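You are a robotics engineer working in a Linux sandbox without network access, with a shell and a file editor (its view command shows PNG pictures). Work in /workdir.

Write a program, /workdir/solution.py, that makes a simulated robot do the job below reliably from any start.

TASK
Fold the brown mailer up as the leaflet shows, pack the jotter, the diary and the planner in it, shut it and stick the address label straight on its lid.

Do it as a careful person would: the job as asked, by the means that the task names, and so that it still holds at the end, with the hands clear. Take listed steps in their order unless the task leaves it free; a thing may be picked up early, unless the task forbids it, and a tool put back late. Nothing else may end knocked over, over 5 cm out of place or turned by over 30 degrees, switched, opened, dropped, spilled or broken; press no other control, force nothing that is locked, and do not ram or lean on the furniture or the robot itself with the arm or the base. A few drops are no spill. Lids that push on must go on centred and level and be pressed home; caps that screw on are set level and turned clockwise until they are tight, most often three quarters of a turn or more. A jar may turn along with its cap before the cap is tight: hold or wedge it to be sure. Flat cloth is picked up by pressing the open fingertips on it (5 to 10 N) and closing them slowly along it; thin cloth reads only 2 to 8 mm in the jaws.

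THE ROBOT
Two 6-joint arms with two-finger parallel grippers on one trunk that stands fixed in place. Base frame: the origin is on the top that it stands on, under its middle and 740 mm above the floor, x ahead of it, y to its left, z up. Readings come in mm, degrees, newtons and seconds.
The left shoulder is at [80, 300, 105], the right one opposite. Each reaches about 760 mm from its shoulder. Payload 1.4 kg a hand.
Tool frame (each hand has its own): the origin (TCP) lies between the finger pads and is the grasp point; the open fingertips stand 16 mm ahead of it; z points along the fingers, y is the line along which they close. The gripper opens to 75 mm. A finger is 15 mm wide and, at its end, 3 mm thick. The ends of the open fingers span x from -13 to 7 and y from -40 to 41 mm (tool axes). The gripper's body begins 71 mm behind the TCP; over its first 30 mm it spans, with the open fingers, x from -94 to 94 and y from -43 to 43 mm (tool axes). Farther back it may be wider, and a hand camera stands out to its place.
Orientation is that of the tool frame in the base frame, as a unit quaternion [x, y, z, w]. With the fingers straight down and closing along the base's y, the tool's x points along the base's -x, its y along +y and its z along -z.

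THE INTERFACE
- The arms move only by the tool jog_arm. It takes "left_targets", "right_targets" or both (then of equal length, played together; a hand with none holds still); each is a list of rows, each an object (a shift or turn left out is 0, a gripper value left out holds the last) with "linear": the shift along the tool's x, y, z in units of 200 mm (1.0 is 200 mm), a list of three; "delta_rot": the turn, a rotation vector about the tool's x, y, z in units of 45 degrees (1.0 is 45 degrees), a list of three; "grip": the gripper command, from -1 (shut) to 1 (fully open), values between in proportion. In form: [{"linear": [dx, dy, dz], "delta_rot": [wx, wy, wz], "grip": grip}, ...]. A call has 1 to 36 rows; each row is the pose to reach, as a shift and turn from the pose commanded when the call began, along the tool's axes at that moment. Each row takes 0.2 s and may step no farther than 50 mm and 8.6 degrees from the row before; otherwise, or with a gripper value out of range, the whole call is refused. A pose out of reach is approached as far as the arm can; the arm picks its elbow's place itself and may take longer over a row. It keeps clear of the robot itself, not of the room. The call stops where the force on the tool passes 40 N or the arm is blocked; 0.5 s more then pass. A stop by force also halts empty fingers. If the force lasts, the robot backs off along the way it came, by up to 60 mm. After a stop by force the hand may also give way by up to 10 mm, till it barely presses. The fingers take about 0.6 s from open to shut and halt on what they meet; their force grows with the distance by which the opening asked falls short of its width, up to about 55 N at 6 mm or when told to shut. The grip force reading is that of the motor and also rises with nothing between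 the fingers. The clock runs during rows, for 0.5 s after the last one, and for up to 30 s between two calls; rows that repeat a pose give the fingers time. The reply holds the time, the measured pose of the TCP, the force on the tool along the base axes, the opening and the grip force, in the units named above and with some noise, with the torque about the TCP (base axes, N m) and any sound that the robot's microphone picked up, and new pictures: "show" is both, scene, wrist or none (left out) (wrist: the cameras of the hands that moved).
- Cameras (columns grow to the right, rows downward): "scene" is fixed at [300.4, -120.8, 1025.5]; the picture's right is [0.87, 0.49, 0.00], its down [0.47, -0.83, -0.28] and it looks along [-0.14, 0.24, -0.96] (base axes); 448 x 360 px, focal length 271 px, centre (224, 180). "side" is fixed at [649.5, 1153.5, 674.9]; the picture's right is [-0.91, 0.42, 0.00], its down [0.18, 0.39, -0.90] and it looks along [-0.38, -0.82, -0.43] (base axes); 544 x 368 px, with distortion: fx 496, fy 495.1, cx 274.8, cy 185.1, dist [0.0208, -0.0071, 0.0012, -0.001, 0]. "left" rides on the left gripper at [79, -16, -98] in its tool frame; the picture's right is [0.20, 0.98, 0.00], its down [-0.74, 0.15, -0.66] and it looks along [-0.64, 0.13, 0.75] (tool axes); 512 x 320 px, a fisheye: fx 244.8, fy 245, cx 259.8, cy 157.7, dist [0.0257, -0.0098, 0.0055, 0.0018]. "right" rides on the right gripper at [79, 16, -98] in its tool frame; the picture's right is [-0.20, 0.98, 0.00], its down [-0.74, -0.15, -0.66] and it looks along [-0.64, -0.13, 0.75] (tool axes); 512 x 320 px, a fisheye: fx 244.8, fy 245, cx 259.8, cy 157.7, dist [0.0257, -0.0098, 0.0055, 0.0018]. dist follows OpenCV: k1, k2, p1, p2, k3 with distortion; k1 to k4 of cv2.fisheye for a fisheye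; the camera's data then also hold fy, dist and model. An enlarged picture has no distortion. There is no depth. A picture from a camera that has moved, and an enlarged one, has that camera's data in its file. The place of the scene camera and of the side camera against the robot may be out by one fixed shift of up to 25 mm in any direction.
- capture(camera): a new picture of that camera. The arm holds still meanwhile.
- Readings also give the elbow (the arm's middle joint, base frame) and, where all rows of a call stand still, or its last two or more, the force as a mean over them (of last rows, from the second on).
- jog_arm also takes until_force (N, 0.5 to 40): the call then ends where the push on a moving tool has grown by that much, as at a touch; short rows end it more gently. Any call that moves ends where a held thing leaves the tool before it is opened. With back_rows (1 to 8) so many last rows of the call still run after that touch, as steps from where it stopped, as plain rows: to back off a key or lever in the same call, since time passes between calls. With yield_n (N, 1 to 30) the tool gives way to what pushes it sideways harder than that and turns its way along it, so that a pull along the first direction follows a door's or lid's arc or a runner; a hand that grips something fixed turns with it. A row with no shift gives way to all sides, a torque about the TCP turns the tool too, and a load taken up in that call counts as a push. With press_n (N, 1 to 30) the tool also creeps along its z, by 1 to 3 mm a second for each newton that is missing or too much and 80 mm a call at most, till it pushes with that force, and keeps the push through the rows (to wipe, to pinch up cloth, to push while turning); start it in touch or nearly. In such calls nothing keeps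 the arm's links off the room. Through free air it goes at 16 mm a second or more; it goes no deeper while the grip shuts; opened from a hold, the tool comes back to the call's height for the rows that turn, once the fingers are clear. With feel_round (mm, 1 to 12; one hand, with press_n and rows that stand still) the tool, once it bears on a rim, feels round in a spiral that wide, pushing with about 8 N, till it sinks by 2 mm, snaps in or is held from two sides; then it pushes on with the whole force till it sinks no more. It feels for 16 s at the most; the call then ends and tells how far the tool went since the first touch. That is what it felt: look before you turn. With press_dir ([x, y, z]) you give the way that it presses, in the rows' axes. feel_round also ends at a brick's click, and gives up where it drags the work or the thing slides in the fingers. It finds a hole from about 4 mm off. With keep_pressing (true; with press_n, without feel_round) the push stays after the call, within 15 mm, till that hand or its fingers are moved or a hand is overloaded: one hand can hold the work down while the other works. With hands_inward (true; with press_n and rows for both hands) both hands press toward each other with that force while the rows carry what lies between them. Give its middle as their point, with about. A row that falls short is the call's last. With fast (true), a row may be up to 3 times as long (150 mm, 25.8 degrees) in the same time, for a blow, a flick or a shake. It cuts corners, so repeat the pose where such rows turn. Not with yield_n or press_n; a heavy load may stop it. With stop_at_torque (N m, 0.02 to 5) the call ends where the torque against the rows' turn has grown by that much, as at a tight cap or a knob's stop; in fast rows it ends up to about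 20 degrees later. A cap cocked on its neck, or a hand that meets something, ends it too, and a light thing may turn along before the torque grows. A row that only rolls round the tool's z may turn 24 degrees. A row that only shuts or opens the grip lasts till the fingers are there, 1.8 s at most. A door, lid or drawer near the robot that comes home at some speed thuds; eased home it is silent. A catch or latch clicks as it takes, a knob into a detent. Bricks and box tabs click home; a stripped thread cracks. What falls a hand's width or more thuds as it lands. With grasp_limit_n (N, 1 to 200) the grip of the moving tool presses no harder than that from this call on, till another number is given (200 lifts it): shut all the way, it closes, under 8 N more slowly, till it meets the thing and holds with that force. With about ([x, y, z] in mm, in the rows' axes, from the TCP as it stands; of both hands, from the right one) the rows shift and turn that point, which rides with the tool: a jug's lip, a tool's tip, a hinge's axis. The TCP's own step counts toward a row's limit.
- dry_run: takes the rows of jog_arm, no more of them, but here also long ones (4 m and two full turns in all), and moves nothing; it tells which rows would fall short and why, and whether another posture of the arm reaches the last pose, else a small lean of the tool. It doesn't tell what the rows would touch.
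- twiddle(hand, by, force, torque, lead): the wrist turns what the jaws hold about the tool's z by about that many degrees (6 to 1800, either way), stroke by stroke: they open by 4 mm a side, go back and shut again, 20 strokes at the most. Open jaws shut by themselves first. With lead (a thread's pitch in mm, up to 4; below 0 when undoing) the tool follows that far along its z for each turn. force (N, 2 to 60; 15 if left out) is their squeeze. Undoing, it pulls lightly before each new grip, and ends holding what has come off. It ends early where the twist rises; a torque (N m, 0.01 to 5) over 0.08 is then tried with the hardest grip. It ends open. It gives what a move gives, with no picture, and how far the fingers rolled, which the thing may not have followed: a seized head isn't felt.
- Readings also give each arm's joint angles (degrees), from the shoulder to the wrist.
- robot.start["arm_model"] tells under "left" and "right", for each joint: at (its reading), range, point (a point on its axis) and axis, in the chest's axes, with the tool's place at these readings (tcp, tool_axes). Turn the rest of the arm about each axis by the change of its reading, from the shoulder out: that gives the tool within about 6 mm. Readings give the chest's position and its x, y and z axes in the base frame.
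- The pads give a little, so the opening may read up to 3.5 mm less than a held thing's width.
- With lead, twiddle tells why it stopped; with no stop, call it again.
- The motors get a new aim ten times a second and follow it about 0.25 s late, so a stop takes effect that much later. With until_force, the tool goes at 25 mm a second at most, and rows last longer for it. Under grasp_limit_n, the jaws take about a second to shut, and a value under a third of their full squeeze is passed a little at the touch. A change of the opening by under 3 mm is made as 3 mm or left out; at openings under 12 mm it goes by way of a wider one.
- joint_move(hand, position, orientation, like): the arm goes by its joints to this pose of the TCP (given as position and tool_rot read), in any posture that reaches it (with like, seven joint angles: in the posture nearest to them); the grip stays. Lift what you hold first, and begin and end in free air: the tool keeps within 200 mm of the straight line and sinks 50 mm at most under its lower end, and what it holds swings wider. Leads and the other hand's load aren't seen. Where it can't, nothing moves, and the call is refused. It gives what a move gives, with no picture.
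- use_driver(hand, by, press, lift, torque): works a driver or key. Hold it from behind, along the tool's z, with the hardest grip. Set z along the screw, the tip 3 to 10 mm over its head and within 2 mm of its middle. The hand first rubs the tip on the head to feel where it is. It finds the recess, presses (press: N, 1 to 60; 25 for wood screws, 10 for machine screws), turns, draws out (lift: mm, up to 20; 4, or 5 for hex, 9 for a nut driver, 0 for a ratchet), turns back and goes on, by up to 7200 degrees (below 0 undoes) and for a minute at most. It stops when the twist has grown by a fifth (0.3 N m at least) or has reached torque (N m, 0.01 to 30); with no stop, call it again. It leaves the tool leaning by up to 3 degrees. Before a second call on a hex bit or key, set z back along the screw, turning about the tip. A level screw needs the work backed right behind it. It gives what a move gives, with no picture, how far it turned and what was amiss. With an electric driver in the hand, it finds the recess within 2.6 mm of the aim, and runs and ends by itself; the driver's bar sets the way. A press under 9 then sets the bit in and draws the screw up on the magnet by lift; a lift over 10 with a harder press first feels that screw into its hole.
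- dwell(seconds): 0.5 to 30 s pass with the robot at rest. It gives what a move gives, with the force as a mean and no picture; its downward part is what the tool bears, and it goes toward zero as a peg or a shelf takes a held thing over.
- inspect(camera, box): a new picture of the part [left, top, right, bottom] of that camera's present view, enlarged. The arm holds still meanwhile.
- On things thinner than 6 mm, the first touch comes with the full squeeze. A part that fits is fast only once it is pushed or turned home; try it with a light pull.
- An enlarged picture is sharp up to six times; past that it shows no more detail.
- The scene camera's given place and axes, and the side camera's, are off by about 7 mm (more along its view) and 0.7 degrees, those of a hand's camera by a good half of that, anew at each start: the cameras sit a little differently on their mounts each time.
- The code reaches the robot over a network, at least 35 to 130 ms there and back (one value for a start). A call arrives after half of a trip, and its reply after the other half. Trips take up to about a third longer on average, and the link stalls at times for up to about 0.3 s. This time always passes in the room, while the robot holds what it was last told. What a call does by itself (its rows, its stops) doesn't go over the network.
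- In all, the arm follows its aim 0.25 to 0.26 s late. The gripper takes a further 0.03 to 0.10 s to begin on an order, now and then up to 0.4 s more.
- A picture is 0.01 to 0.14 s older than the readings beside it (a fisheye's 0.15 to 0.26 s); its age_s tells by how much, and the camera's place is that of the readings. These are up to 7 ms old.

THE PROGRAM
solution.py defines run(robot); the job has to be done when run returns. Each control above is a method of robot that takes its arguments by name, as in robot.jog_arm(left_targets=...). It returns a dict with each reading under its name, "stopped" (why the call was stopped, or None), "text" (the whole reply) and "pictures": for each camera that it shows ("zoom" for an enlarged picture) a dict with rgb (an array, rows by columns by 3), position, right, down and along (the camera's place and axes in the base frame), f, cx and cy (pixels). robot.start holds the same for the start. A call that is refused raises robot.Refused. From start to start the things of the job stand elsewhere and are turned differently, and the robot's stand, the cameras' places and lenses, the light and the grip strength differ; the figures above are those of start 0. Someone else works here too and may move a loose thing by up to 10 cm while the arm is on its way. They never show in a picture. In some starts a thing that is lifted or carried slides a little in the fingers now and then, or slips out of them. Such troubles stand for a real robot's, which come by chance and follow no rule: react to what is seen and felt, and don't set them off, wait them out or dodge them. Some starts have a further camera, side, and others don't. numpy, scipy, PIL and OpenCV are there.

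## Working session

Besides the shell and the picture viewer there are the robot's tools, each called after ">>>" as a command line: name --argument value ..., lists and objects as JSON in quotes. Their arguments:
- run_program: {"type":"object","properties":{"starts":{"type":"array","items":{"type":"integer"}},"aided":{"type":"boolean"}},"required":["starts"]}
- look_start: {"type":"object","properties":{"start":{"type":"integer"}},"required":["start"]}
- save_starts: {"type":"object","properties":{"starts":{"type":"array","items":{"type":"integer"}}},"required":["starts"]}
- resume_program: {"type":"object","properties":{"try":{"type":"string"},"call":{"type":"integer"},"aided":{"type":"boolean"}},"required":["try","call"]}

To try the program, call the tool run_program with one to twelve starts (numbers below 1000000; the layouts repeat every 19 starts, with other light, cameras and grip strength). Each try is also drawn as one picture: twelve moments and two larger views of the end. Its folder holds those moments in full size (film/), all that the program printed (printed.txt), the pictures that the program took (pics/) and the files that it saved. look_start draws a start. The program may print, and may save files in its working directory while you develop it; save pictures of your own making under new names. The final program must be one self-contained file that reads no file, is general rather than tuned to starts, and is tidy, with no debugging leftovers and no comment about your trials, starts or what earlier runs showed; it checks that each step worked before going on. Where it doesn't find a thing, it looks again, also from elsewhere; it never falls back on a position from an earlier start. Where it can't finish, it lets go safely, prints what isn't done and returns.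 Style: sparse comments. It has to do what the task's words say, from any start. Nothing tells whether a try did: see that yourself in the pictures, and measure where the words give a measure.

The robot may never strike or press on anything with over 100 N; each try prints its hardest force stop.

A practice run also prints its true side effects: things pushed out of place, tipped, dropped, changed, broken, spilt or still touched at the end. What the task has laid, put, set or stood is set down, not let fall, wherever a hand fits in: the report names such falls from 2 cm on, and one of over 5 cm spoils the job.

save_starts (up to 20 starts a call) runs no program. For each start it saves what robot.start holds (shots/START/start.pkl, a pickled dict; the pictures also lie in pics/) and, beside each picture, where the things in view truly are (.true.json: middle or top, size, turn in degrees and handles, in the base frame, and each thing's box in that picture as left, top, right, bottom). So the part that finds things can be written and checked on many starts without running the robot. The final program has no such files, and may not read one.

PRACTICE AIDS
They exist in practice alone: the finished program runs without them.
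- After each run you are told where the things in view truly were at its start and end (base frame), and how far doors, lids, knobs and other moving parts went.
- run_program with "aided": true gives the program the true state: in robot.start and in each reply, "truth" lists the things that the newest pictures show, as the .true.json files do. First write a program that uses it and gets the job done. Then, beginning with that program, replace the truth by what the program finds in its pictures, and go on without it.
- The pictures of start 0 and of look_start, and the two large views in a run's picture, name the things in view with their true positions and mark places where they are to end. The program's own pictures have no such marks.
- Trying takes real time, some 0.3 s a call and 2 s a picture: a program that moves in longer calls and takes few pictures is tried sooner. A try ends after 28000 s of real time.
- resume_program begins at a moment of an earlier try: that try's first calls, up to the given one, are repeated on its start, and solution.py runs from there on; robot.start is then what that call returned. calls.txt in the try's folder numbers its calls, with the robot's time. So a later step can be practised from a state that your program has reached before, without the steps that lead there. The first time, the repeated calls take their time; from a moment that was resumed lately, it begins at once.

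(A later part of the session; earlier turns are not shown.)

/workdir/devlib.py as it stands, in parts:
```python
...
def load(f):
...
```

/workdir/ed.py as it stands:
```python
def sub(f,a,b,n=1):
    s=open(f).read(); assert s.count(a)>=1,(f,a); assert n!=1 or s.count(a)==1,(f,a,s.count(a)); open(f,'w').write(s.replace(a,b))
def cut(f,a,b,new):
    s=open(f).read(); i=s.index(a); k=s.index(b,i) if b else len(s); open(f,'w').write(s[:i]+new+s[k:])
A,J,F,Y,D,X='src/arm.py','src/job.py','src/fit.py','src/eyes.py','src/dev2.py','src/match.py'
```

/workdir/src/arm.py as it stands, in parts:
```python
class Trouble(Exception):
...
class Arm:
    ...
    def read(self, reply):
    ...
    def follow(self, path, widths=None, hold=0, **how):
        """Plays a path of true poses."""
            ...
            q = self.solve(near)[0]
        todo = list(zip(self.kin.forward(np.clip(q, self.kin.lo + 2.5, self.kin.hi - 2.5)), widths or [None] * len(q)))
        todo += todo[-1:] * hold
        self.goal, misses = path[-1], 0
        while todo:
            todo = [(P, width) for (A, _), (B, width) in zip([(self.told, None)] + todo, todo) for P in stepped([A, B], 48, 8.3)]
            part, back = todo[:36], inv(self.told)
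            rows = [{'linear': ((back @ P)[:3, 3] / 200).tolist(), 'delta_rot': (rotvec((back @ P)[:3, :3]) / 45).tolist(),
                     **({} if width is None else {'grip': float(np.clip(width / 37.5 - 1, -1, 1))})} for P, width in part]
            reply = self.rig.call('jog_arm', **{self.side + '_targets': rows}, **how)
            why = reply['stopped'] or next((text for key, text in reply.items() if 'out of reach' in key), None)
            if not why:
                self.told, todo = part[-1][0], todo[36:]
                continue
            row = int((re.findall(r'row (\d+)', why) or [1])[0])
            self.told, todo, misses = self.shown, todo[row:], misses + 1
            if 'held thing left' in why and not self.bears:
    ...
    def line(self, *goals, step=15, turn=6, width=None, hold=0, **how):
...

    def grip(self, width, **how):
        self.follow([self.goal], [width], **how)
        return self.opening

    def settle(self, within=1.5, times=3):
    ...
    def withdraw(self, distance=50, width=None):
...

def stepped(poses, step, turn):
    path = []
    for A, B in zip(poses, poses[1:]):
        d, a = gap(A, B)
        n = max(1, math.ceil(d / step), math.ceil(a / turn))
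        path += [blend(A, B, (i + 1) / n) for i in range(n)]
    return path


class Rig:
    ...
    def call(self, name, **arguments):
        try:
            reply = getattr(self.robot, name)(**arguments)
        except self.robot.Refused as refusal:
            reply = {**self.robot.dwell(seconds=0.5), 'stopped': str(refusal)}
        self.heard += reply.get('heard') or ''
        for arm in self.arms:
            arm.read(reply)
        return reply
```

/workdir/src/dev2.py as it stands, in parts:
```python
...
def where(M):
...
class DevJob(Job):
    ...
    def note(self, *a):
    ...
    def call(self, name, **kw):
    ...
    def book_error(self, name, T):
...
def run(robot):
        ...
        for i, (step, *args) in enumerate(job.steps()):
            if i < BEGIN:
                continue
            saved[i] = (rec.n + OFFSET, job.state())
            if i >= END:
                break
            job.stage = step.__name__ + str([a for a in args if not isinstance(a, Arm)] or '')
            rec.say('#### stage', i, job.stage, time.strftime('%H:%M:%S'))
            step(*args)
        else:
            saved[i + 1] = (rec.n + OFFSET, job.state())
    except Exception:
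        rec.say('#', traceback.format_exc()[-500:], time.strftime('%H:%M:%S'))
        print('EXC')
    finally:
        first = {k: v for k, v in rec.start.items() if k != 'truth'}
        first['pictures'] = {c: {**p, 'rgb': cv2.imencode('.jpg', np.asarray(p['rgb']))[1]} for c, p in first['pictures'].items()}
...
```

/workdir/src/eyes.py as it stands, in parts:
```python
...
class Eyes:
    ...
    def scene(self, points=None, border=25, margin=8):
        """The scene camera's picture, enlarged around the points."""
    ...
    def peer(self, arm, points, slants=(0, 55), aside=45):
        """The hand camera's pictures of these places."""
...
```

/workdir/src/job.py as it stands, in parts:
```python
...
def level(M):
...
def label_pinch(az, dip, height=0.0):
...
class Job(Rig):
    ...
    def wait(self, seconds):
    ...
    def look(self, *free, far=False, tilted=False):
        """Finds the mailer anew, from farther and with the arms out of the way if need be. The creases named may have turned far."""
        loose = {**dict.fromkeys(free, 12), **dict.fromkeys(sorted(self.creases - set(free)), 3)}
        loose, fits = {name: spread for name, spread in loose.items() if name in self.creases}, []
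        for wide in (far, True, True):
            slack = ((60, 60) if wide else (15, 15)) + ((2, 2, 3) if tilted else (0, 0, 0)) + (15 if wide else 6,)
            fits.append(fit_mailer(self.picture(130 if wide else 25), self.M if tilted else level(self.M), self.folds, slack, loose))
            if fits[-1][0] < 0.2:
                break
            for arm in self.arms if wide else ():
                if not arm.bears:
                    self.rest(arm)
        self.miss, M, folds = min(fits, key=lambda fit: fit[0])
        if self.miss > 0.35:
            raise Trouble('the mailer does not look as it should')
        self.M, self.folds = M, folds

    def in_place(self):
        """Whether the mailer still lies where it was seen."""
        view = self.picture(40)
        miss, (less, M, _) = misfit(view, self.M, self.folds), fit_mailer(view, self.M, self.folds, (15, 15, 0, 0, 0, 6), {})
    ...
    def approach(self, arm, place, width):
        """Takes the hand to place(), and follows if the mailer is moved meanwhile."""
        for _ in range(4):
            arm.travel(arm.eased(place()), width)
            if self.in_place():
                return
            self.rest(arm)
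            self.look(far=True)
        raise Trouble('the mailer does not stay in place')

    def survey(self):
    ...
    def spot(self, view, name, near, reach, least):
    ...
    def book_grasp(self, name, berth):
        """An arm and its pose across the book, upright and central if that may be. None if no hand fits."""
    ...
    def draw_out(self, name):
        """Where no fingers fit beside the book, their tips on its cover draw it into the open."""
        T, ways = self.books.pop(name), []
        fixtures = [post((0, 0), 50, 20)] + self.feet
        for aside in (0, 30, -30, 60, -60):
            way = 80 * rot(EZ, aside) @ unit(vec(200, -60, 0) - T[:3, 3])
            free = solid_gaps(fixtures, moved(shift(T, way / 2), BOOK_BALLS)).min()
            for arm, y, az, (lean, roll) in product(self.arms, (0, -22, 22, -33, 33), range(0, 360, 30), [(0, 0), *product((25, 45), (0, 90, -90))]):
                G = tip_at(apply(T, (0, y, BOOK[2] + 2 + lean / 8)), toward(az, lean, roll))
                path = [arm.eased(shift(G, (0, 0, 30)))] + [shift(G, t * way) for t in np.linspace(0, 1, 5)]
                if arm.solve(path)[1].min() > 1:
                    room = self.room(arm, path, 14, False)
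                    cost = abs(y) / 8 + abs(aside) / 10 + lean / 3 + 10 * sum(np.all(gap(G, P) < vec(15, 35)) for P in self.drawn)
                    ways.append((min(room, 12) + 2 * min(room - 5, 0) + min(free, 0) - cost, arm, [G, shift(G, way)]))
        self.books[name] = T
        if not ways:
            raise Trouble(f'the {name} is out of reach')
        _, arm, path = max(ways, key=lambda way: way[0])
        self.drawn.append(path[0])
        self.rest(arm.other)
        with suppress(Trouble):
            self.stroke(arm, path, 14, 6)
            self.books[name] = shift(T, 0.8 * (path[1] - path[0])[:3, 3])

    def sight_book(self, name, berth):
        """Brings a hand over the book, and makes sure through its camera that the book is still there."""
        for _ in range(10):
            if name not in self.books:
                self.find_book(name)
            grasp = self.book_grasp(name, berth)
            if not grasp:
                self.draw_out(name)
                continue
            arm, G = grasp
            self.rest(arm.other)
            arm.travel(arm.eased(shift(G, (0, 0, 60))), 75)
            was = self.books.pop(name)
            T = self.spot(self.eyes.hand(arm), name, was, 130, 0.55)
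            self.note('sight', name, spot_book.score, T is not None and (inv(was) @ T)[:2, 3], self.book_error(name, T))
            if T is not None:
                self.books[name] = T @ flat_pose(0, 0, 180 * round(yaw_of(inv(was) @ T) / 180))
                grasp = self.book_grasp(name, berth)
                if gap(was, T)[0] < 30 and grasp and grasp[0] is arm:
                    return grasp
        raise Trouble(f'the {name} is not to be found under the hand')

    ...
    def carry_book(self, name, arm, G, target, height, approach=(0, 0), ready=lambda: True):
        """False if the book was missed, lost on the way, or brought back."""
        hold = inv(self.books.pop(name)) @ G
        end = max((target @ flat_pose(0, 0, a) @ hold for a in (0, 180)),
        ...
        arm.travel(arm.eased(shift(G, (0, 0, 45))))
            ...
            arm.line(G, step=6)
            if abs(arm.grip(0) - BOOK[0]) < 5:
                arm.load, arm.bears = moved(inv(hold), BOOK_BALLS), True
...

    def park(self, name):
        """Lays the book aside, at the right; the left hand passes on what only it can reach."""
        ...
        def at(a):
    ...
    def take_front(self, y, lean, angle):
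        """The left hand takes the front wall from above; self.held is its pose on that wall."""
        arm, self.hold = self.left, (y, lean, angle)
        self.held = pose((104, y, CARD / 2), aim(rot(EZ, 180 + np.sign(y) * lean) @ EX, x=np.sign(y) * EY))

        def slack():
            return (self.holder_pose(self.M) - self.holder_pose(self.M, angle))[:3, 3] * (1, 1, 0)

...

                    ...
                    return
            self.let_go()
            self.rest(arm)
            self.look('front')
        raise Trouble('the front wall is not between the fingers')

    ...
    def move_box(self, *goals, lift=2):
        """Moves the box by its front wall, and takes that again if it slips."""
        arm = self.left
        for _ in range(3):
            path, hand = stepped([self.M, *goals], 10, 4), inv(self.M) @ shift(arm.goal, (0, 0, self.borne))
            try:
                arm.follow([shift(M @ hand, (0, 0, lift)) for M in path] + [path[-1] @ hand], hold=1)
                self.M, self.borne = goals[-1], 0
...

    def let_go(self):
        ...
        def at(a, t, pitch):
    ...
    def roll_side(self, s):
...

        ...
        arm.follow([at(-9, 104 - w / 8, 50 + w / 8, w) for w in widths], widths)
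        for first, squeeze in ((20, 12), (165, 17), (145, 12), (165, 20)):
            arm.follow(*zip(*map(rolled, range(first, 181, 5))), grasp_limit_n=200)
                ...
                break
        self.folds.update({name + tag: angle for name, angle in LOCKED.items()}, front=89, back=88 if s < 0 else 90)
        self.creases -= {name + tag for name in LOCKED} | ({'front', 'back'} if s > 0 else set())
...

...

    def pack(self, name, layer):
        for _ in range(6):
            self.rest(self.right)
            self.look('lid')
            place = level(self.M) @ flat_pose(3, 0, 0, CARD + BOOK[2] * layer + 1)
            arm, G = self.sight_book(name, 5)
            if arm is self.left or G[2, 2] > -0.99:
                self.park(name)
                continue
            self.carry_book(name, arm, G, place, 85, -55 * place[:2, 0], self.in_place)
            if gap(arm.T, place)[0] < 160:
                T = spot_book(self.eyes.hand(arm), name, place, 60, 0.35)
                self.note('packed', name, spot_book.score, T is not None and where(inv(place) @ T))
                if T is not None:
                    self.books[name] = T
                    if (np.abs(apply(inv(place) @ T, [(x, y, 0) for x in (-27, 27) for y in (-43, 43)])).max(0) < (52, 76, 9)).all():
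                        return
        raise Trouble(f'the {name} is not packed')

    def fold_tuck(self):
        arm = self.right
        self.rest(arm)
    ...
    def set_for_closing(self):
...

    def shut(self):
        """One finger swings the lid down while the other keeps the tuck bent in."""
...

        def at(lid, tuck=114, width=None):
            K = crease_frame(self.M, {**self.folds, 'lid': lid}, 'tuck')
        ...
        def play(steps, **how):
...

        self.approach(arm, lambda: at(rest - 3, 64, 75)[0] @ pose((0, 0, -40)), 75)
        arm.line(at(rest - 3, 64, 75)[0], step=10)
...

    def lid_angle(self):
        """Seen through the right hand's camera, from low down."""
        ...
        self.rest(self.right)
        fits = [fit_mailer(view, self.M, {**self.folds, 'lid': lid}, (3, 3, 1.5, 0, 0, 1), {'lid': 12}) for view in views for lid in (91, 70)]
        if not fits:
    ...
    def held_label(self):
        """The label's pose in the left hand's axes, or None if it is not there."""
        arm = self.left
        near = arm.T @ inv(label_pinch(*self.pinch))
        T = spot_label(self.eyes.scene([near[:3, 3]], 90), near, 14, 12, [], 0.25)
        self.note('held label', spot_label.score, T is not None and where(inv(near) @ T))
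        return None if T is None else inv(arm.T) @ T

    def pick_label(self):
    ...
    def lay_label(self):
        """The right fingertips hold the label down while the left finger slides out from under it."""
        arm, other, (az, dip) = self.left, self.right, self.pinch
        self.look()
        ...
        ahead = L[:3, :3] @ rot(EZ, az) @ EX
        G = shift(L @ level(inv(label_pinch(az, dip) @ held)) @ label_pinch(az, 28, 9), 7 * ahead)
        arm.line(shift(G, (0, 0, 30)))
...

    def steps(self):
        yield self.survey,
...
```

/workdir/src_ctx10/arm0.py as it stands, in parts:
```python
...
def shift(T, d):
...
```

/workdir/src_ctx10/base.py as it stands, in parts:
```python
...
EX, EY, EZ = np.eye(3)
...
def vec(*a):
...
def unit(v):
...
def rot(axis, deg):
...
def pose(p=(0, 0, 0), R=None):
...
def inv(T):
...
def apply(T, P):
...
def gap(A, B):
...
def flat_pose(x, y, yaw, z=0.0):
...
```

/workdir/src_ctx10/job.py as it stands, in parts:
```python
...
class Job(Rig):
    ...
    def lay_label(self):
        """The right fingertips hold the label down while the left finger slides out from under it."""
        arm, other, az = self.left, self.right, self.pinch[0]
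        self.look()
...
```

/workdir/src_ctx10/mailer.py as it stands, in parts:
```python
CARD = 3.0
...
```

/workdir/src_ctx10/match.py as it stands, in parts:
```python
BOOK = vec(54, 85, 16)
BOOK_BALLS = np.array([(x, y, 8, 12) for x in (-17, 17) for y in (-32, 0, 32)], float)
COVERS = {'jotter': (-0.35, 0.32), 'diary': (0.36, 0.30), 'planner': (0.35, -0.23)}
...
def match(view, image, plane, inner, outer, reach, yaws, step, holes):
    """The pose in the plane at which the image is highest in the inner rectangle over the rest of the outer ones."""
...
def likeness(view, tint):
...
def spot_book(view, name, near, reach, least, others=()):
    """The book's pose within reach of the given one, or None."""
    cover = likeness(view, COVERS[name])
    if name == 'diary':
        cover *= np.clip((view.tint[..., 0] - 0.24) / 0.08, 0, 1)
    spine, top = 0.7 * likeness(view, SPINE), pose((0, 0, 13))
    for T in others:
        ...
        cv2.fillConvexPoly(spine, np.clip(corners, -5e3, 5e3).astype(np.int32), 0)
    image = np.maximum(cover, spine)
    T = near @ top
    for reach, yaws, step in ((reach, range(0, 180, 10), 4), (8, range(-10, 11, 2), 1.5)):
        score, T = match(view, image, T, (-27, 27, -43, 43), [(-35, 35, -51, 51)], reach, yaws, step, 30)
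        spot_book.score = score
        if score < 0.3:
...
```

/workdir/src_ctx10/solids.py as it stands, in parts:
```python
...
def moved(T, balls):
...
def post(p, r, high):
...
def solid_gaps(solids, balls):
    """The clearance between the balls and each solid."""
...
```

```bash
cd /workdir && cp -r src src_ctx12 && cat > t_x.py <<'E'
from ed import *
sub(A,'''    def grip(self, width, **how):
        self.follow([self.goal], [width], **how)
        return self.opening
''','''    def grip(self, width, hold=0, **how):
        for _ in range(3):
            if not self.rig.call('jog_arm', **{self.side + '_targets': [jaws(width)] * (1 + hold)}, **how)['stopped']:
                break
            self.told, self.goal = self.shown, self.T
        return self.opening
''')
sub(A,'''                     **({} if width is None else {'grip': float(np.clip(width / 37.5 - 1, -1, 1))})} for P, width in part]''','''                     **jaws(width)} for P, width in part]''')
sub(A,'''def stepped(poses''','''def jaws(width):
    return {} if width is None else {'grip': float(np.clip(width / 37.5 - 1, -1, 1))}


def stepped(poses''')
sub(A,'''            arm.read(reply)
        return reply''','''            arm.read(reply)
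            if f'({arm.side} hand)' in (reply.get('stopped') or ''):
                arm.told = arm.shown
        return reply''')
sub(J,'''        self.M, self.folds = M, folds

    def in_place''','''        self.M, self.folds = M, folds
        if self.left.bears:
            self.left.goal = shift(self.left.goal, (self.left.T - self.left.goal)[:3, 3] * (1, 1, 0))

    def in_place''')
# books
sub(X,'''    cover = likeness(view, COVERS[name])
    if name == 'diary':
        cover *= np.clip((view.tint[..., 0] - 0.24) / 0.08, 0, 1)
    spine''','''    covers = [likeness(view, COVERS[name])]
    if name == 'diary':  # its orange differs from the card only in strength, which depends on the light
        covers = [covers[0] * np.clip((view.tint[..., 0] - floor) / 0.08, 0, 1) for floor in (0.24, 0.4)]
    spine''')
sub(X,'''    image = np.maximum(cover, spine)
''','')
sub(X,'''        score, T = match(view, image, T, (-27, 27, -43, 43), [(-35, 35, -51, 51)], reach, yaws, step, 30)
''','''        score, T = max((match(view, np.maximum(cover, spine), T, (-27, 27, -43, 43), [(-35, 35, -51, 51)], reach, yaws, step, 30)
                        for cover in covers), key=lambda found: found[0])
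''')
sub(J,'''        fixtures = [post((0, 0), 50, 20)] + self.feet
        for aside in (0, 30, -30, 60, -60):
            way = 80 * rot(EZ, aside) @ unit(vec(200, -60, 0) - T[:3, 3])
            free = solid_gaps(fixtures, moved(shift(T, way / 2), BOOK_BALLS)).min()
''','''        fixtures, clutter = [post((0, 0), 50, 20)] + self.feet, [post(p, 30, 36) for p in self.clutter + [(0, 0)]]
        for aside in (0, 30, -30, 60, -60, 90, -90):
            way = 80 * rot(EZ, aside) @ unit(vec(200, -60, 0) - T[:3, 3])
            if T[0, 3] + way[0] > self.edge - 25:
                continue
            swept = np.vstack([moved(shift(T, t * way), BOOK_BALLS) for t in (0.5, 0.75, 1)])
            free = min(solid_gaps(fixtures, swept[:len(BOOK_BALLS)]).min(), 3 * solid_gaps(clutter, swept).min())
''')
sub(J,'''            if not grasp:
                self.draw_out(name)
                continue
''','''            if not grasp:
                self.view_book(name)
                if not self.book_grasp(name, berth):
                    self.draw_out(name)
                continue
''')
sub(J,'''    def sight_book(self''','''    def view_book(self, name):
        was = self.books[name]
        arm = self.right if was[1, 3] < 40 else self.left
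        self.rest(arm.other)
        for view in self.eyes.peer(arm, [was[:3, 3]]):
            T = self.spot(view, name, was, 90, 0.45)
            self.note('view', name, spot_book.score, self.book_error(name, T))
            self.books[name] = was if T is None else T

    def sight_book(self''')
sub(J,'''            if abs(arm.grip(0) - BOOK[0]) < 5:''','''            if arm.T[2, 3] < G[2, 3] + 6 and abs(arm.grip(0) - BOOK[0]) < 5:''')
cut(J,'    def pack(self','    def fold_tuck','''    def pack(self, name, layer):
        laid = False
        for _ in range(7):
            self.rest(self.right)
            self.look('lid')
            place = level(self.M) @ flat_pose(3, 0, 0, CARD + BOOK[2] * layer + 1)
            T = spot_book(self.eyes.scene([place[:3, 3]], 250), name, place, 60, 0.35)
            self.note('packed', name, spot_book.score, T is not None and where(inv(place) @ T))
            if T is not None and laid:
                self.books[name] = T
            if laid if T is None else (np.abs(apply(inv(place) @ T, BOOK_BALLS[:, :3])).max(0) < (44, 68, 20)).all():
                self.books[name] = place if T is None else T
                return
            arm, G = self.sight_book(name, 5)
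            if arm is self.left or G[2, 2] > -0.99:
                self.park(name)
            else:
                laid = self.carry_book(name, arm, G, place, 85, -55 * place[:2, 0], self.in_place)
        raise Trouble(f'the {name} is not packed')

''')
# roll
cut(J,'        for first, squeeze in ((20','        self.folds.update({name + tag','''        for first, squeeze in ((20, 12), (165, 17), (145, 12), (165, 20), (110, 12), (145, 17), (110, 20)):
            with suppress(Trouble):
                arm.follow(*zip(*map(rolled, range(first, 181, 5))), grasp_limit_n=200)
                arm.grip(0)
                arm.grip(0, grasp_limit_n=squeeze, hold=3)
                arm.line(shift(arm.goal, (0, 0, -18)), step=2, hold=1)
            arm.grip(20, grasp_limit_n=200)
            if self.heard.count('click') > 1:
                break
        else:
            raise Trouble('the tabs of a side wall do not click home')
''')
# lid
cut(J,'    def shut(self','        def at(lid, tuck','''    def swing_lid(self):
        """One finger swings the lid down while the other keeps the tuck bent in."""
        arm, rest = self.left, np.clip(self.folds['lid'], -6, 3)

''')
cut(J,'        self.approach(arm, lambda: at(rest - 3','    def lid_angle','''        if self.folds['lid'] < 30:
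            self.approach(arm, lambda: at(rest - 3, 64, 75)[0] @ pose((0, 0, -40)), 75)
            arm.line(at(rest - 3, 64, 75)[0], step=10)
            play([at(rest + (a - 66) / 5, a) for a in range(66, 115, 3)], hold=1)
            play(map(at, [*range(12, 69, 3), *range(68, 79, 2)]))
        else:
            self.approach(arm, lambda: shift(at(80, width=46)[0], (0, 0, 65)), 46)
        play([at(a, width=46) for a in range(80, 97, 2)], hold=3)
        self.wait(20)
        arm.line(shift(arm.goal, (0, 0, 15)), step=3)
        arm.line(shift(arm.goal, (0, 0, 50)), step=8)

    def shut(self):
        self.look()
        self.folds.update(lid=np.clip(self.folds['lid'], -6, 3), tuck=76)
        for _ in range(4):
            self.swing_lid()
            self.folds.update(lid=91, tuck=88)
            self.creases.clear()
            self.rest(self.left)
            self.look()
            lid = self.lid_angle()
            self.note('lid', lid)
            if lid > 83:
                return
            self.folds.update(lid=lid, tuck=76)
            if lid < 30:
                self.take_front(1, 0, 89)
                self.set_for_closing()
                self.look()
        raise Trouble('the lid does not stay shut')

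''')
sub(J,"for lid in (91, 70)]","for lid in (91, 65, 10)]")
# label
sub(J,'''        near = arm.T @ inv(label_pinch(*self.pinch))
''','''        near = arm.T @ inv(label_pinch(self.pinch[0], 0))
''')
sub(J,'''        return None if T is None else inv(arm.T) @ T
''','''        if T is not None:
            return inv(near) @ T if np.any(gap(near, T) > vec(9, 3.5)) else np.eye(4)
''')
sub(J,'''"""The label's pose in the left hand's axes, or None if it is not there."""''','''"""How the label has slid in the left hand, or None if it is not there."""''')
sub(J,'''        G = shift(L @ level(inv(label_pinch(az, dip) @ held)) @ label_pinch(az, 28, 9), 7 * ahead)''','''        G = shift(L @ inv(held) @ label_pinch(az, 28, 9), 2 * ahead)''')
sub(J,"arm, other, (az, dip) = self.left, self.right, self.pinch","arm, other, az = self.left, self.right, self.pinch[0]")
E
python3 t_x.py && python3 mk.py && cat src/solids.py | head -60
```

```text
def hand_balls(side, opening):
    """The hand as balls (x, y, z, radius) in tool axes."""
    finger = np.array([(-2, 2, 10, 7), (-6, 3, -3, 10), (-8, 5, -20, 13), (-28, 6, -24, 12), (-10, 10, -42, 16),
                       (-38, 10, -44, 16), (-66, 11, -52, 14)], float) + (0, opening / 2, 0, 0)
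    half, s = max(31, opening / 2 + 17), -1 if side == 'left' else 1
    body = [(x, y, -72, 18) for x in (-78, -44, -10) for y in np.linspace(-half, half, 4)]
    rest = [(-44, 0, -100, 33), (-44, 0, -135, 34), (-44, 0, -166, 36),
            (15, 5 * s, -116, 10), (50, 11 * s, -112, 10), (86, 17 * s, -105, 19)]
    return np.vstack([finger, finger * (1, -1, 1, 1), body, rest])


def moved(T, balls):
    centres = balls[:, :3] @ np.swapaxes(T[..., :3, :3], -1, -2) + T[..., None, :3, 3]
    return np.concatenate([centres, np.broadcast_to(balls[:, 3:], centres.shape[:-1] + (1,))], -1)


def link_balls(kin, q):
    """The arm as sixteen balls; the last is the motor that stands out from the wrist."""
    p, t = kin.skeleton(q), np.linspace(0, 1, 8)[:, None]
    across = np.cross(EZ, p[..., :1, :] - kin.foot) / kin.shoulder.real
    centres = [p[..., i, None, :] + u * (p[..., i + 1, None, :] - p[..., i, None, :]) for i, u in ((0, t[2:]), (1, t[1:]), (2, t[3::4]))]
    centres = np.concatenate(centres + [p[..., 3:, :] + 0.65 * np.cross(p[..., 3:, :] - p[..., 2:3, :], across)], -2)
    return np.concatenate([centres, np.full(centres.shape[:-1] + (1,), 40.0)], -1)


def ball_gap(a, b):
    a, b = a[..., :, None, :], b[..., None, :, :]
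    d = np.linalg.norm(a[..., :3] - b[..., :3], axis=-1) - a[..., 3] - b[..., 3]
    return d.min((-1, -2))


def prism(T, outline, low, high):
    """The planes of a convex outline, raised from low to high in the frame T: twelve sides, then two faces."""
    hull = cv2.convexHull(np.array(outline, np.float32))[:, 0].astype(float)
    hull, sides = np.resize(hull, (12, 2)), np.resize(np.roll(hull, -1, 0) - hull, (12, 2))
    flat = sides[:, ::-1] * (1, -1) / np.linalg.norm(sides, axis=1)[:, None]
    normals = np.vstack([np.c_[flat, np.zeros(12)], EZ, -EZ]) @ T[:3, :3].T
    return np.c_[normals, np.r_[(flat * hull).sum(1), high, -low] + normals @ T[:3, 3]]


def block(T, x, y, low, high):
    return prism(T, [(x[0], y[0]), (x[1], y[0]), (x[1], y[1]), (x[0], y[1])], low, high)


def post(p, r, high):
    return prism(pose((*p[:2], 0)), [(r * math.cos(a), r * math.sin(a)) for a in np.arange(8) * math.pi / 4], 0, high)


def solid_gaps(solids, balls):
    """The clearance between the balls and each solid."""
    planes = np.asarray(solids, np.float32).transpose(1, 0, 2)
    points = balls[..., :3].astype(np.float32)
    d = [points @ p[:, :3].T - p[:, 3] for p in planes]
    side, face = np.maximum.reduce(d[:12]), np.maximum(d[12], d[13])
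    depth = np.hypot(np.maximum(side, 0), np.maximum(face, 0)) + np.minimum(np.maximum(side, face), 0)
    return (depth - balls[..., 3:]).min(-2)
```

```bash
cd /workdir && cat > t_x.py <<'E'
from ed import *
cut(J,'    def pack(self','    def fold_tuck','''    def pack(self, name, layer):
        def place():
            self.rest(self.right)
            self.look('lid')
            return level(self.M) @ flat_pose(3, 0, 0, CARD + BOOK[2] * layer + 1)

        P = place()
        for _ in range(6):
            arm, G = self.sight_book(name, 5)
            if arm is self.left or G[2, 2] > -0.99:
                self.park(name)
                continue
            packed = self.carry_book(name, arm, G, P, 85, -55 * P[:2, 0], self.in_place)
            P = place()
            T = self.spot(self.eyes.scene([P[:3, 3]], 250), name, P, 60, 0.45)
            self.note('packed', name, spot_book.score, T is not None and where(inv(P) @ T))
            if T is not None:
                self.books[name] = T
                packed = (np.abs(apply(inv(P) @ T, BOOK_BALLS[:, :3])).max(0) < (46, 72, 20)).all()
            if packed:
                return
        raise Trouble(f'the {name} is not packed')

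''')
sub(J,'''    def steps(self):''','''    def recover(self):
        """Frees the hands, except one that still holds the mailer, and looks where that is."""
        holding = self.left.bears and self.left.opening > 1
        for arm in (self.right,) if holding else self.arms:
            arm.bears, arm.load = False, arm.load[:0]
            with suppress(Trouble):
                arm.grip(min(75, arm.opening + 20))
                arm.withdraw(40)
            with suppress(Trouble):
                self.rest(arm)

    def attempt(self, step, *args):
        for last in (False, False, True):
            try:
                return step(*args)
            except Trouble as trouble:
                self.note('TROUBLE', str(trouble)[:200])
                if last:
                    raise
                self.recover()
                if self.edge:
                    self.look(far=True)

    def steps(self):''')
sub(J,'''        arm, self.hold = self.left, (y, lean, angle)
''','''        arm, self.hold = self.left, (y, lean, angle)
        if arm.bears:
            self.let_go()
            self.look()
''')
sub(J,'''        arm = self.left
        for _ in range(3):
            path, hand''','''        arm = self.left
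        for _ in range(3):
            if not arm.bears:
                self.take_front(*self.hold)
            path, hand''')
sub(J,'''            self.look(far=True)
            self.take_front(*self.hold)
''','''            self.look(far=True)
''')
sub(J,'''            self.let_go()
            self.look('lid', 'tuck')
            self.take_front(1, 0, 89)''','''            self.take_front(1, 0, 89)''')
sub(D,"            step(*args)","            job.attempt(step, *args)")
E
python3 t_x.py && python3 mk.py; grep -n "def fold_wing" -A12 src/job.py
```

```text
702:    def fold_wing(self, s):
703-        self.rest(self.right)
704-        if s > 0:
705-            self.take_front(1, 0, 89)
706-            self.move_box(flat_pose(280, 140, 135))
707-        else:
708-            self.move_box(flat_pose(290, 130, 75), flat_pose(275, 145, 10))
709-        self.bear_down()
710-        self.squeeze(s)
711-
712-    def set_for_closing(self):
713-        self.rest(self.right)
714-        self.move_box(flat_pose(292, 150, 25))
```

>>> run_program --starts '[19,20,23,26,27,31,37,22,25,29,30,33]' --aided true

```text
start 19: the program ran to its end; ended at 1303 s after 452 calls; force stops 0; side effects: none; picture: runs/080_start19/film.png
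truly, at the start (base frame, mm): brown mailer middle [207.0, 160.0, 2.0], turned 93.0 degrees; jotter middle [252.0, -154.0, 8.0], turned 119.0 degrees; brown mailer inside top [203.0, 160.0, 3.0], turned 93.0 degrees; diary middle [135.0, -105.0, 8.0], turned 88.0 degrees; planner middle [26.0, -101.0, 8.0], turned 79.0 degrees; address label middle [49.0, 506.0, 75.0], turned 91.0 degrees; brown mailer right front ear middle [290.0, 286.0, 2.0], turned to -0.0 degrees (shut 90.0, open 0.0); brown mailer front wall middle [298.0, 165.0, 2.0], turned to 0.0 degrees (shut 90.0, open 0.0); spare roller middle [208.0, -300.0, 17.0], turned 90.0 degrees; brown mailer right outer wall middle [200.0, 291.0, 2.0], turned to -0.0 degrees (shut 90.0, open 0.0); brown mailer right wall top middle [198.0, 327.0, 2.0], turned to 0.0 degrees (shut 90.0, open 0.0); brown mailer right inner wall middle [196.0, 362.0, 2.0], turned to 0.0 degrees (shut 90.0, open 0.0); worn roller middle [148.0, -450.0, 99.0], turned 90.0 degrees; nylon spacer middle [148.0, -450.0, 76.0], turned 90.0 degrees; brown mailer left front ear middle [304.0, 44.0, 2.0], turned to -0.0 degrees (shut 90.0, open 0.0); spindle nut middle [148.0, -450.0, 191.0], turned 90.0 degrees
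truly, at the end (base frame, mm): brown mailer middle [281.0, 138.0, 2.0], turned 114.0 degrees; jotter middle [282.0, 142.0, 11.0], turned 33.0 degrees; brown mailer inside top [277.0, 136.0, 3.0], turned 114.0 degrees; diary middle [288.0, 137.0, 26.0], turned -154.0 degrees; planner middle [287.0, 140.0, 42.0], turned 25.0 degrees; address label middle [49.0, 506.0, 75.0], turned 91.0 degrees; spare roller middle [208.0, -300.0, 17.0], turned 90.0 degrees; brown mailer right front ear middle [272.0, 238.0, 33.0], turned to 89.5 degrees (shut 90.0, open 0.0); spindle nut middle [148.0, -450.0, 191.0], turned 90.0 degrees; steel collar middle [148.0, -450.0, 167.0], turned 90.0 degrees; rubber roller middle [148.0, -450.0, 145.0], turned 90.0 degrees; brown mailer left wall top middle [320.0, 51.0, 67.0], turned to 81.7 degrees (shut 90.0, open 0.0); worn roller middle [148.0, -450.0, 99.0], turned 90.0 degrees; brown mailer left outer wall middle [322.0, 48.0, 34.0], turned to 89.6 degrees (shut 90.0, open 0.0); brown mailer right wall top middle [242.0, 225.0, 67.0], turned to 83.4 degrees (shut 90.0, open 0.0); brown mailer left front ear middle [350.0, 65.0, 33.0], turned to 89.5 degrees (shut 90.0, open 0.0)
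truly, parts that move: brown mailer right front ear turns from 90 (shut) to 0 (open) degrees: -0 at the start, -29.2 to 164 on the way, 89.5 at the end; brown mailer front wall turns from 90 (shut) to 0 (open) degrees: 0 at the start, 0 to 148.7 on the way, 89.2 at the end; brown mailer right outer wall turns from 90 (shut) to 0 (open) degrees: -0 at the start, -0.1 to 90.6 on the way, 89.6 at the end; brown mailer right wall top turns from 90 (shut) to 0 (open) degrees: 0 at the start, 0 to 83.4 on the way, 83.4 at the end; brown mailer right inner wall turns from 90 (shut) to 0 (open) degrees: 0 at the start, 0 to 105.9 on the way, 95.9 at the end; brown mailer left front ear turns from 90 (shut) to 0 (open) degrees: -0 at the start, -29.2 to 161.6 on the way, 89.5 at the end; brown mailer left inner wall turns from 90 (shut) to 0 (open) degrees: 0 at the start, 0 to 110.5 on the way, 97.6 at the end; brown mailer left wall top turns from 90 (shut) to 0 (open) degrees: 0 at the start, 0 to 81.9 on the way, 81.7 at the end
EXC

start 20: the program ran to its end; ended at 1376 s after 516 calls; force stops 0; side effects: none; picture: runs/080_start20/film.png
truly, at the start (base frame, mm): brown mailer middle [240.0, 153.0, 2.0], turned 84.0 degrees; jotter middle [303.0, -129.0, 8.0], turned 105.0 degrees; brown mailer inside top [236.0, 154.0, 3.0], turned 84.0 degrees; diary middle [193.0, -196.0, 8.0], turned 93.0 degrees; planner middle [83.0, -112.0, 8.0], turned 106.0 degrees; address label middle [217.0, 475.0, 75.0], turned 107.0 degrees; brown mailer right front ear middle [341.0, 265.0, 2.0], turned to -0.0 degrees (shut 90.0, open 0.0); spare roller middle [258.0, -350.0, 17.0], turned 90.0 degrees; brown mailer right wall top middle [256.0, 319.0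, 2.0], turned to 0.0 degrees (shut 90.0, open 0.0); brown mailer right outer wall middle [253.0, 284.0, 2.0], turned to -0.0 degrees (shut 90.0, open 0.0); brown mailer right inner wall middle [259.0, 354.0, 2.0], turned to 0.0 degrees (shut 90.0, open 0.0); brown mailer front wall middle [331.0, 144.0, 2.0], turned to 0.0 degrees (shut 90.0, open 0.0); brown mailer right back ear middle [162.0, 283.0, 2.0], turned to 0.0 degrees (shut 90.0, open 0.0); label feeder middle [176.0, 462.0, 38.0], turned 107.0 degrees; rubber roller middle [198.0, -500.0, 53.0], turned 90.0 degrees; brown mailer back wall middle [149.0, 162.0, 2.0], turned to -0.0 degrees (shut 90.0, open 0.0)
truly, at the end (base frame, mm): brown mailer middle [225.0, 90.0, 2.0], turned 149.0 degrees; brown mailer inside top [223.0, 86.0, 3.0], turned 149.0 degrees; diary middle [227.0, 90.0, 26.0], turned 60.0 degrees; planner middle [229.0, 91.0, 42.0], turned 59.0 degrees; address label middle [231.0, 93.0, 66.0], turned -31.0 degrees; spare roller middle [258.0, -350.0, 17.0], turned 90.0 degrees; label feeder middle [176.0, 462.0, 38.0], turned 107.0 degrees; brown mailer left back ear middle [290.0, 13.0, 32.0], turned to 89.5 degrees (shut 90.0, open 0.0); brown mailer left wall top middle [307.0, 41.0, 67.0], turned to 82.8 degrees (shut 90.0, open 0.0); rubber roller middle [198.0, -500.0, 53.0], turned 90.0 degrees; brown mailer left outer wall middle [310.0, 39.0, 34.0], turned to 89.6 degrees (shut 90.0, open 0.0); brown mailer left inner wall middle [303.0, 43.0, 35.0], turned to 96.5 degrees (shut 90.0, open 0.0); brown mailer left lid wing middle [295.0, 47.0, 41.0], turned to 103.0 degrees (shut 90.0, open 0.0); brown mailer left front ear middle [324.0, 69.0, 33.0], turned to 89.5 degrees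 (shut 90.0, open 0.0)
truly, parts that move: brown mailer right front ear turns from 90 (shut) to 0 (open) degrees: -0 at the start, -35.7 to 162.6 on the way, 89.5 at the end; brown mailer right wall top turns from 90 (shut) to 0 (open) degrees: 0 at the start, 0 to 81.5 on the way, 81.5 at the end; brown mailer right outer wall turns from 90 (shut) to 0 (open) degrees: -0 at the start, -0 to 90.6 on the way, 89.6 at the end; brown mailer right inner wall turns from 90 (shut) to 0 (open) degrees: 0 at the start, 0 to 106.8 on the way, 97.8 at the end; brown mailer front wall turns from 90 (shut) to 0 (open) degrees: 0 at the start, 0 to 150.1 on the way, 89.3 at the end; brown mailer right back ear turns from 90 (shut) to 0 (open) degrees: 0 at the start, -14.2 to 163.8 on the way, 89.5 at the end; brown mailer back wall turns from 90 (shut) to 0 (open) degrees: -0 at the start, -0.5 to 148.3 on the way, 91.1 at the end; brown mailer left inner wall turns from 90 (shut) to 0 (open) degrees: 0 at the start, 0 to 99.8 on the way, 96.5 at the end

start 23: the program ran to its end; ended at 1467 s after 535 calls; force stops 0; side effects: none; picture: runs/080_start23/film.png
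truly, at the start (base frame, mm): brown mailer middle [182.0, 125.0, 2.0], turned 100.0 degrees; jotter middle [239.0, -173.0, 8.0], turned 91.0 degrees; brown mailer inside top [178.0, 124.0, 3.0], turned 100.0 degrees; diary middle [135.0, -195.0, 8.0], turned 86.0 degrees; planner middle [5.0, -100.0, 8.0], turned 99.0 degrees; address label middle [235.0, 454.0, 75.0], turned 83.0 degrees; brown mailer right front ear middle [249.0, 260.0, 2.0], turned to -0.0 degrees (shut 90.0, open 0.0); spare roller middle [208.0, -350.0, 17.0], turned 90.0 degrees; brown mailer front wall middle [271.0, 141.0, 2.0], turned to 0.0 degrees (shut 90.0, open 0.0); brown mailer right outer wall middle [158.0, 254.0, 2.0], turned to -0.0 degrees (shut 90.0, open 0.0); brown mailer right wall top middle [152.0, 289.0, 2.0], turned to 0.0 degrees (shut 90.0, open 0.0); label feeder middle [192.0, 460.0, 38.0], turned 83.0 degrees; brown mailer right inner wall middle [146.0, 324.0, 2.0], turned to 0.0 degrees (shut 90.0, open 0.0); brown mailer left inner wall middle [217.0, -74.0, 2.0], turned to 0.0 degrees (shut 90.0, open 0.0); brown mailer left front ear middle [292.0, 21.0, 2.0], turned to -0.0 degrees (shut 90.0, open 0.0); rubber roller middle [148.0, -500.0, 145.0], turned 90.0 degrees
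truly, at the end (base frame, mm): brown mailer middle [239.0, 97.0, 2.0], turned 147.0 degrees; jotter middle [241.0, 102.0, 11.0], turned 62.0 degrees; brown mailer inside top [237.0, 93.0, 3.0], turned 147.0 degrees; diary middle [243.0, 99.0, 26.0], turned 57.0 degrees; address label middle [241.0, 94.0, 66.0], turned -33.0 degrees; label feeder middle [192.0, 460.0, 38.0], turned 83.0 degrees; spare roller middle [208.0, -350.0, 17.0], turned 90.0 degrees; brown mailer left back ear middle [302.0, 18.0, 32.0], turned to 89.5 degrees (shut 90.0, open 0.0); brown mailer left wall top middle [319.0, 45.0, 67.0], turned to 83.3 degrees (shut 90.0, open 0.0); brown mailer left outer wall middle [322.0, 43.0, 34.0], turned to 89.6 degrees (shut 90.0, open 0.0); brown mailer left inner wall middle [316.0, 47.0, 35.0], turned to 96.0 degrees (shut 90.0, open 0.0); brown mailer left lid wing middle [307.0, 52.0, 41.0], turned to 103.0 degrees (shut 90.0, open 0.0); rubber roller middle [148.0, -500.0, 145.0], turned 90.0 degrees; brown mailer left front ear middle [337.0, 73.0, 33.0], turned to 89.5 degrees (shut 90.0, open 0.0); worn roller middle [148.0, -500.0, 99.0], turned 90.0 degrees; rubber roller middle [148.0, -500.0, 53.0], turned 90.0 degrees
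truly, parts that move: brown mailer right front ear turns from 90 (shut) to 0 (open) degrees: -0 at the start, -31.9 to 160.5 on the way, 89.5 at the end; brown mailer front wall turns from 90 (shut) to 0 (open) degrees: 0 at the start, 0 to 149.3 on the way, 89.3 at the end; brown mailer right outer wall turns from 90 (shut) to 0 (open) degrees: -0 at the start, -0 to 90.6 on the way, 89.6 at the end; brown mailer right wall top turns from 90 (shut) to 0 (open) degrees: 0 at the start, 0 to 85 on the way, 84.5 at the end; brown mailer right inner wall turns from 90 (shut) to 0 (open) degrees: 0 at the start, 0 to 107.7 on the way, 94.8 at the end; brown mailer left inner wall turns from 90 (shut) to 0 (open) degrees: 0 at the start, 0 to 99.6 on the way, 96 at the end; brown mailer left front ear turns from 90 (shut) to 0 (open) degrees: -0 at the start, -31.9 to 167.1 on the way, 89.5 at the end; brown mailer left wall top turns from 90 (shut) to 0 (open) degrees: 0 at the start, 0 to 83.7 on the way, 83.3 at the end

start 26: the program ran to its end; ended at 1499 s after 565 calls; force stops 0; side effects: order label is still touched; order lid is still touched; picture: runs/080_start26/film.png
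truly, at the start (base frame, mm): brown mailer middle [288.0, 221.0, 2.0], turned 89.0 degrees; jotter middle [296.0, -102.0, 8.0], turned 99.0 degrees; brown mailer inside top [284.0, 221.0, 3.0], turned 89.0 degrees; diary middle [126.0, 10.0, 8.0], turned 69.0 degrees; planner middle [162.0, -106.0, 8.0], turned 127.0 degrees; address label middle [135.0, 531.0, 75.0], turned 84.0 degrees; brown mailer right front ear middle [379.0, 341.0, 2.0], turned to -0.0 degrees (shut 90.0, open 0.0); brown mailer front wall middle [379.0, 219.0, 2.0], turned to -0.0 degrees (shut 90.0, open 0.0); brown mailer right outer wall middle [289.0, 352.0, 2.0], turned to -0.0 degrees (shut 90.0, open 0.0); brown mailer right wall top middle [290.0, 388.0, 2.0], turned to 0.0 degrees (shut 90.0, open 0.0); spare roller middle [258.0, -300.0, 17.0], turned 90.0 degrees; brown mailer right inner wall middle [291.0, 423.0, 2.0], turned to 0.0 degrees (shut 90.0, open 0.0); brown mailer left front ear middle [376.0, 98.0, 2.0], turned to -0.0 degrees (shut 90.0, open 0.0); brown mailer right back ear middle [199.0, 343.0, 2.0], turned to 0.0 degrees (shut 90.0, open 0.0); brown mailer back wall middle [196.0, 222.0, 2.0], turned to -0.0 degrees (shut 90.0, open 0.0); rubber roller middle [198.0, -450.0, 145.0], turned 90.0 degrees
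truly, at the end (base frame, mm): brown mailer middle [272.0, 134.0, 2.0], turned 124.0 degrees; jotter middle [274.0, 139.0, 11.0], turned 35.0 degrees; brown mailer inside top [268.0, 132.0, 3.0], turned 124.0 degrees; diary middle [272.0, 138.0, 26.0], turned 36.0 degrees; planner middle [271.0, 137.0, 42.0], turned 34.0 degrees; address label middle [271.0, 138.0, 66.0], turned -54.0 degrees; brown mailer lid middle [271.0, 134.0, 64.0], turned to 91.1 degrees (shut 90.0, open 0.0); brown mailer right wall top middle [218.0, 213.0, 67.0], turned to 82.5 degrees (shut 90.0, open 0.0); brown mailer back wall middle [223.0, 102.0, 34.0], turned to 91.2 degrees (shut 90.0, open 0.0); brown mailer right lid wing middle [225.0, 202.0, 41.0], turned to 103.0 degrees (shut 90.0, open 0.0); brown mailer right back ear middle [192.0, 195.0, 32.0], turned to 89.5 degrees (shut 90.0, open 0.0); brown mailer tuck flap middle [318.0, 166.0, 33.0], turned to 88.5 degrees (shut 90.0, open 0.0); brown mailer front wall middle [321.0, 167.0, 34.0], turned to 89.2 degrees (shut 90.0, open 0.0); brown mailer left lid wing middle [316.0, 66.0, 41.0], turned to 103.1 degrees (shut 90.0, open 0.0); brown mailer left wall top middle [325.0, 55.0, 67.0], turned to 81.2 degrees (shut 90.0, open 0.0); brown mailer right inner wall middle [221.0, 210.0, 35.0], turned to 96.8 degrees (shut 90.0, open 0.0)
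truly, parts that move: brown mailer right front ear turns from 90 (shut) to 0 (open) degrees: -0 at the start, -36.8 to 162.1 on the way, 89.5 at the end; brown mailer front wall turns from 90 (shut) to 0 (open) degrees: -0 at the start, -0 to 150.4 on the way, 89.2 at the end; brown mailer right outer wall turns from 90 (shut) to 0 (open) degrees: -0 at the start, -0 to 90.6 on the way, 89.6 at the end; brown mailer right wall top turns from 90 (shut) to 0 (open) degrees: 0 at the start, 0 to 82.5 on the way, 82.5 at the end; brown mailer right inner wall turns from 90 (shut) to 0 (open) degrees: 0 at the start, 0 to 110.2 on the way, 96.8 at the end; brown mailer left front ear turns from 90 (shut) to 0 (open) degrees: -0 at the start, -36.8 to 159.6 on the way, 89.5 at the end; brown mailer right back ear turns from 90 (shut) to 0 (open) degrees: 0 at the start, -13.7 to 162.3 on the way, 89.5 at the end; brown mailer back wall turns from 90 (shut) to 0 (open) degrees: -0 at the start, -1.5 to 148.2 on the way, 91.2 at the end
EXC

start 27: the program ran to its end; ended at 1474 s after 543 calls; force stops 0; side effects: none; picture: runs/080_start27/film.png
truly, at the start (base frame, mm): brown mailer middle [193.0, 184.0, 2.0], turned 98.0 degrees; jotter middle [260.0, -97.0, 8.0], turned 101.0 degrees; brown mailer inside top [189.0, 184.0, 3.0], turned 98.0 degrees; diary middle [144.0, -147.0, 8.0], turned 116.0 degrees; planner middle [15.0, -160.0, 8.0], turned 57.0 degrees; address label middle [156.0, 511.0, 75.0], turned 91.0 degrees; brown mailer right front ear middle [265.0, 317.0, 2.0], turned to -0.0 degrees (shut 90.0, open 0.0); brown mailer front wall middle [283.0, 197.0, 2.0], turned to 0.0 degrees (shut 90.0, open 0.0); spare roller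 middle [208.0, -300.0, 17.0], turned 90.0 degrees; brown mailer right outer wall middle [175.0, 314.0, 2.0], turned to -0.0 degrees (shut 90.0, open 0.0); brown mailer right wall top middle [170.0, 350.0, 2.0], turned to 0.0 degrees (shut 90.0, open 0.0); brown mailer left front ear middle [299.0, 77.0, 2.0], turned to -0.0 degrees (shut 90.0, open 0.0); brown mailer right inner wall middle [165.0, 385.0, 2.0], turned to 0.0 degrees (shut 90.0, open 0.0); nylon spacer middle [148.0, -450.0, 122.0], turned 90.0 degrees; rubber roller middle [148.0, -450.0, 145.0], turned 90.0 degrees; worn roller middle [148.0, -450.0, 99.0], turned 90.0 degrees
truly, at the end (base frame, mm): brown mailer middle [269.0, 124.0, 2.0], turned 131.0 degrees; jotter middle [268.0, 130.0, 11.0], turned 43.0 degrees; brown mailer inside top [266.0, 121.0, 3.0], turned 131.0 degrees; diary middle [271.0, 126.0, 26.0], turned -138.0 degrees; planner middle [269.0, 123.0, 42.0], turned -138.0 degrees; address label middle [273.0, 126.0, 66.0], turned -46.0 degrees; spare roller middle [208.0, -300.0, 17.0], turned 90.0 degrees; bronze bush middle [148.0, -450.0, 178.0], turned 90.0 degrees; steel collar middle [148.0, -450.0, 167.0], turned 90.0 degrees; brown mailer left wall top middle [331.0, 51.0, 67.0], turned to 84.2 degrees (shut 90.0, open 0.0); rubber roller middle [148.0, -450.0, 145.0], turned 90.0 degrees; nylon spacer middle [148.0, -450.0, 122.0], turned 90.0 degrees; brown mailer left back ear middle [306.0, 30.0, 32.0], turned to 89.5 degrees (shut 90.0, open 0.0); label feeder middle [114.0, 511.0, 38.0], turned 91.0 degrees; worn roller middle [148.0, -450.0, 99.0], turned 90.0 degrees; brown mailer left outer wall middle [333.0, 49.0, 34.0], turned to 89.6 degrees (shut 90.0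, open 0.0)
truly, parts that move: brown mailer right front ear turns from 90 (shut) to 0 (open) degrees: -0 at the start, -32.7 to 162.6 on the way, 89.5 at the end; brown mailer front wall turns from 90 (shut) to 0 (open) degrees: 0 at the start, 0 to 149.4 on the way, 89.3 at the end; brown mailer right outer wall turns from 90 (shut) to 0 (open) degrees: -0 at the start, -0.1 to 90.6 on the way, 89.6 at the end; brown mailer right wall top turns from 90 (shut) to 0 (open) degrees: 0 at the start, 0 to 84.9 on the way, 84 at the end; brown mailer left front ear turns from 90 (shut) to 0 (open) degrees: -0 at the start, -32.7 to 163 on the way, 89.5 at the end; brown mailer right inner wall turns from 90 (shut) to 0 (open) degrees: 0 at the start, 0 to 110.6 on the way, 95.4 at the end; brown mailer left inner wall turns from 90 (shut) to 0 (open) degrees: 0 at the start, 0 to 111.6 on the way, 95.1 at the end; brown mailer left outer wall turns from 90 (shut) to 0 (open) degrees: -0 at the start, -0 to 90.9 on the way, 89.6 at the end

start 31: the program ran to its end; ended at 1221 s after 434 calls; force stops 0; side effects: none; picture: runs/080_start31/film.png
truly, at the start (base frame, mm): brown mailer middle [265.0, 202.0, 2.0], turned 98.0 degrees; jotter middle [298.0, -125.0, 8.0], turned 80.0 degrees; brown mailer inside top [261.0, 202.0, 3.0], turned 98.0 degrees; diary middle [114.0, -23.0, 8.0], turned 87.0 degrees; planner middle [146.0, -182.0, 8.0], turned 92.0 degrees; address label middle [141.0, 469.0, 75.0], turned 60.0 degrees; brown mailer right front ear middle [337.0, 335.0, 2.0], turned to -0.0 degrees (shut 90.0, open 0.0); brown mailer front wall middle [355.0, 215.0, 2.0], turned to 0.0 degrees (shut 90.0, open 0.0); spare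 roller middle [258.0, -300.0, 17.0], turned 90.0 degrees; brown mailer right outer wall middle [246.0, 332.0, 2.0], turned to -0.0 degrees (shut 90.0, open 0.0); brown mailer right wall top middle [241.0, 368.0, 2.0], turned to 0.0 degrees (shut 90.0, open 0.0); brown mailer right inner wall middle [236.0, 402.0, 2.0], turned to 0.0 degrees (shut 90.0, open 0.0); brown mailer left front ear middle [371.0, 95.0, 2.0], turned to -0.0 degrees (shut 90.0, open 0.0); nylon spacer middle [198.0, -450.0, 122.0], turned 90.0 degrees; rubber roller middle [198.0, -450.0, 145.0], turned 90.0 degrees; worn roller middle [198.0, -450.0, 99.0], turned 90.0 degrees
truly, at the end (base frame, mm): brown mailer middle [286.0, 140.0, 2.0], turned 114.0 degrees; jotter middle [291.0, 141.0, 11.0], turned 27.0 degrees; brown mailer inside top [283.0, 138.0, 3.0], turned 114.0 degrees; diary middle [288.0, 143.0, 26.0], turned 25.0 degrees; planner middle [288.0, 137.0, 42.0], turned 24.0 degrees; address label middle [141.0, 469.0, 75.0], turned 60.0 degrees; spare roller middle [258.0, -300.0, 17.0], turned 90.0 degrees; spindle nut middle [198.0, -450.0, 191.0], turned 90.0 degrees; bronze bush middle [198.0, -450.0, 178.0], turned 90.0 degrees; steel collar middle [198.0, -450.0, 167.0], turned 90.0 degrees; rubber roller middle [198.0, -450.0, 145.0], turned 90.0 degrees; nylon spacer middle [198.0, -450.0, 122.0], turned 90.0 degrees; worn roller middle [198.0, -450.0, 99.0], turned 90.0 degrees; nylon spacer middle [198.0, -450.0, 76.0], turned 90.0 degrees; rubber roller middle [198.0, -450.0, 53.0], turned 90.0 degrees; brown mailer right front ear middle [277.0, 240.0, 33.0], turned to 89.5 degrees (shut 90.0, open 0.0)
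truly, parts that move: brown mailer right front ear turns from 90 (shut) to 0 (open) degrees: -0 at the start, -29.1 to 164.5 on the way, 89.5 at the end; brown mailer front wall turns from 90 (shut) to 0 (open) degrees: 0 at the start, 0 to 148.7 on the way, 89.2 at the end; brown mailer right outer wall turns from 90 (shut) to 0 (open) degrees: -0 at the start, -0.1 to 90.6 on the way, 89.6 at the end; brown mailer right wall top turns from 90 (shut) to 0 (open) degrees: 0 at the start, 0 to 80.6 on the way, 80.6 at the end; brown mailer right inner wall turns from 90 (shut) to 0 (open) degrees: 0 at the start, 0 to 112.2 on the way, 98.7 at the end; brown mailer left front ear turns from 90 (shut) to 0 (open) degrees: -0 at the start, -29.1 to 160.3 on the way, 89.5 at the end; brown mailer left outer wall turns from 90 (shut) to 0 (open) degrees: -0 at the start, -0 to 90.7 on the way, 89.6 at the end; brown mailer back wall turns from 90 (shut) to 0 (open) degrees: -0 at the start, -1 to 148.6 on the way, 91.2 at the end
EXC

start 37: the program ran to its end; ended at 1399 s after 514 calls; force stops 0; side effects: none; picture: runs/080_start37/film.png
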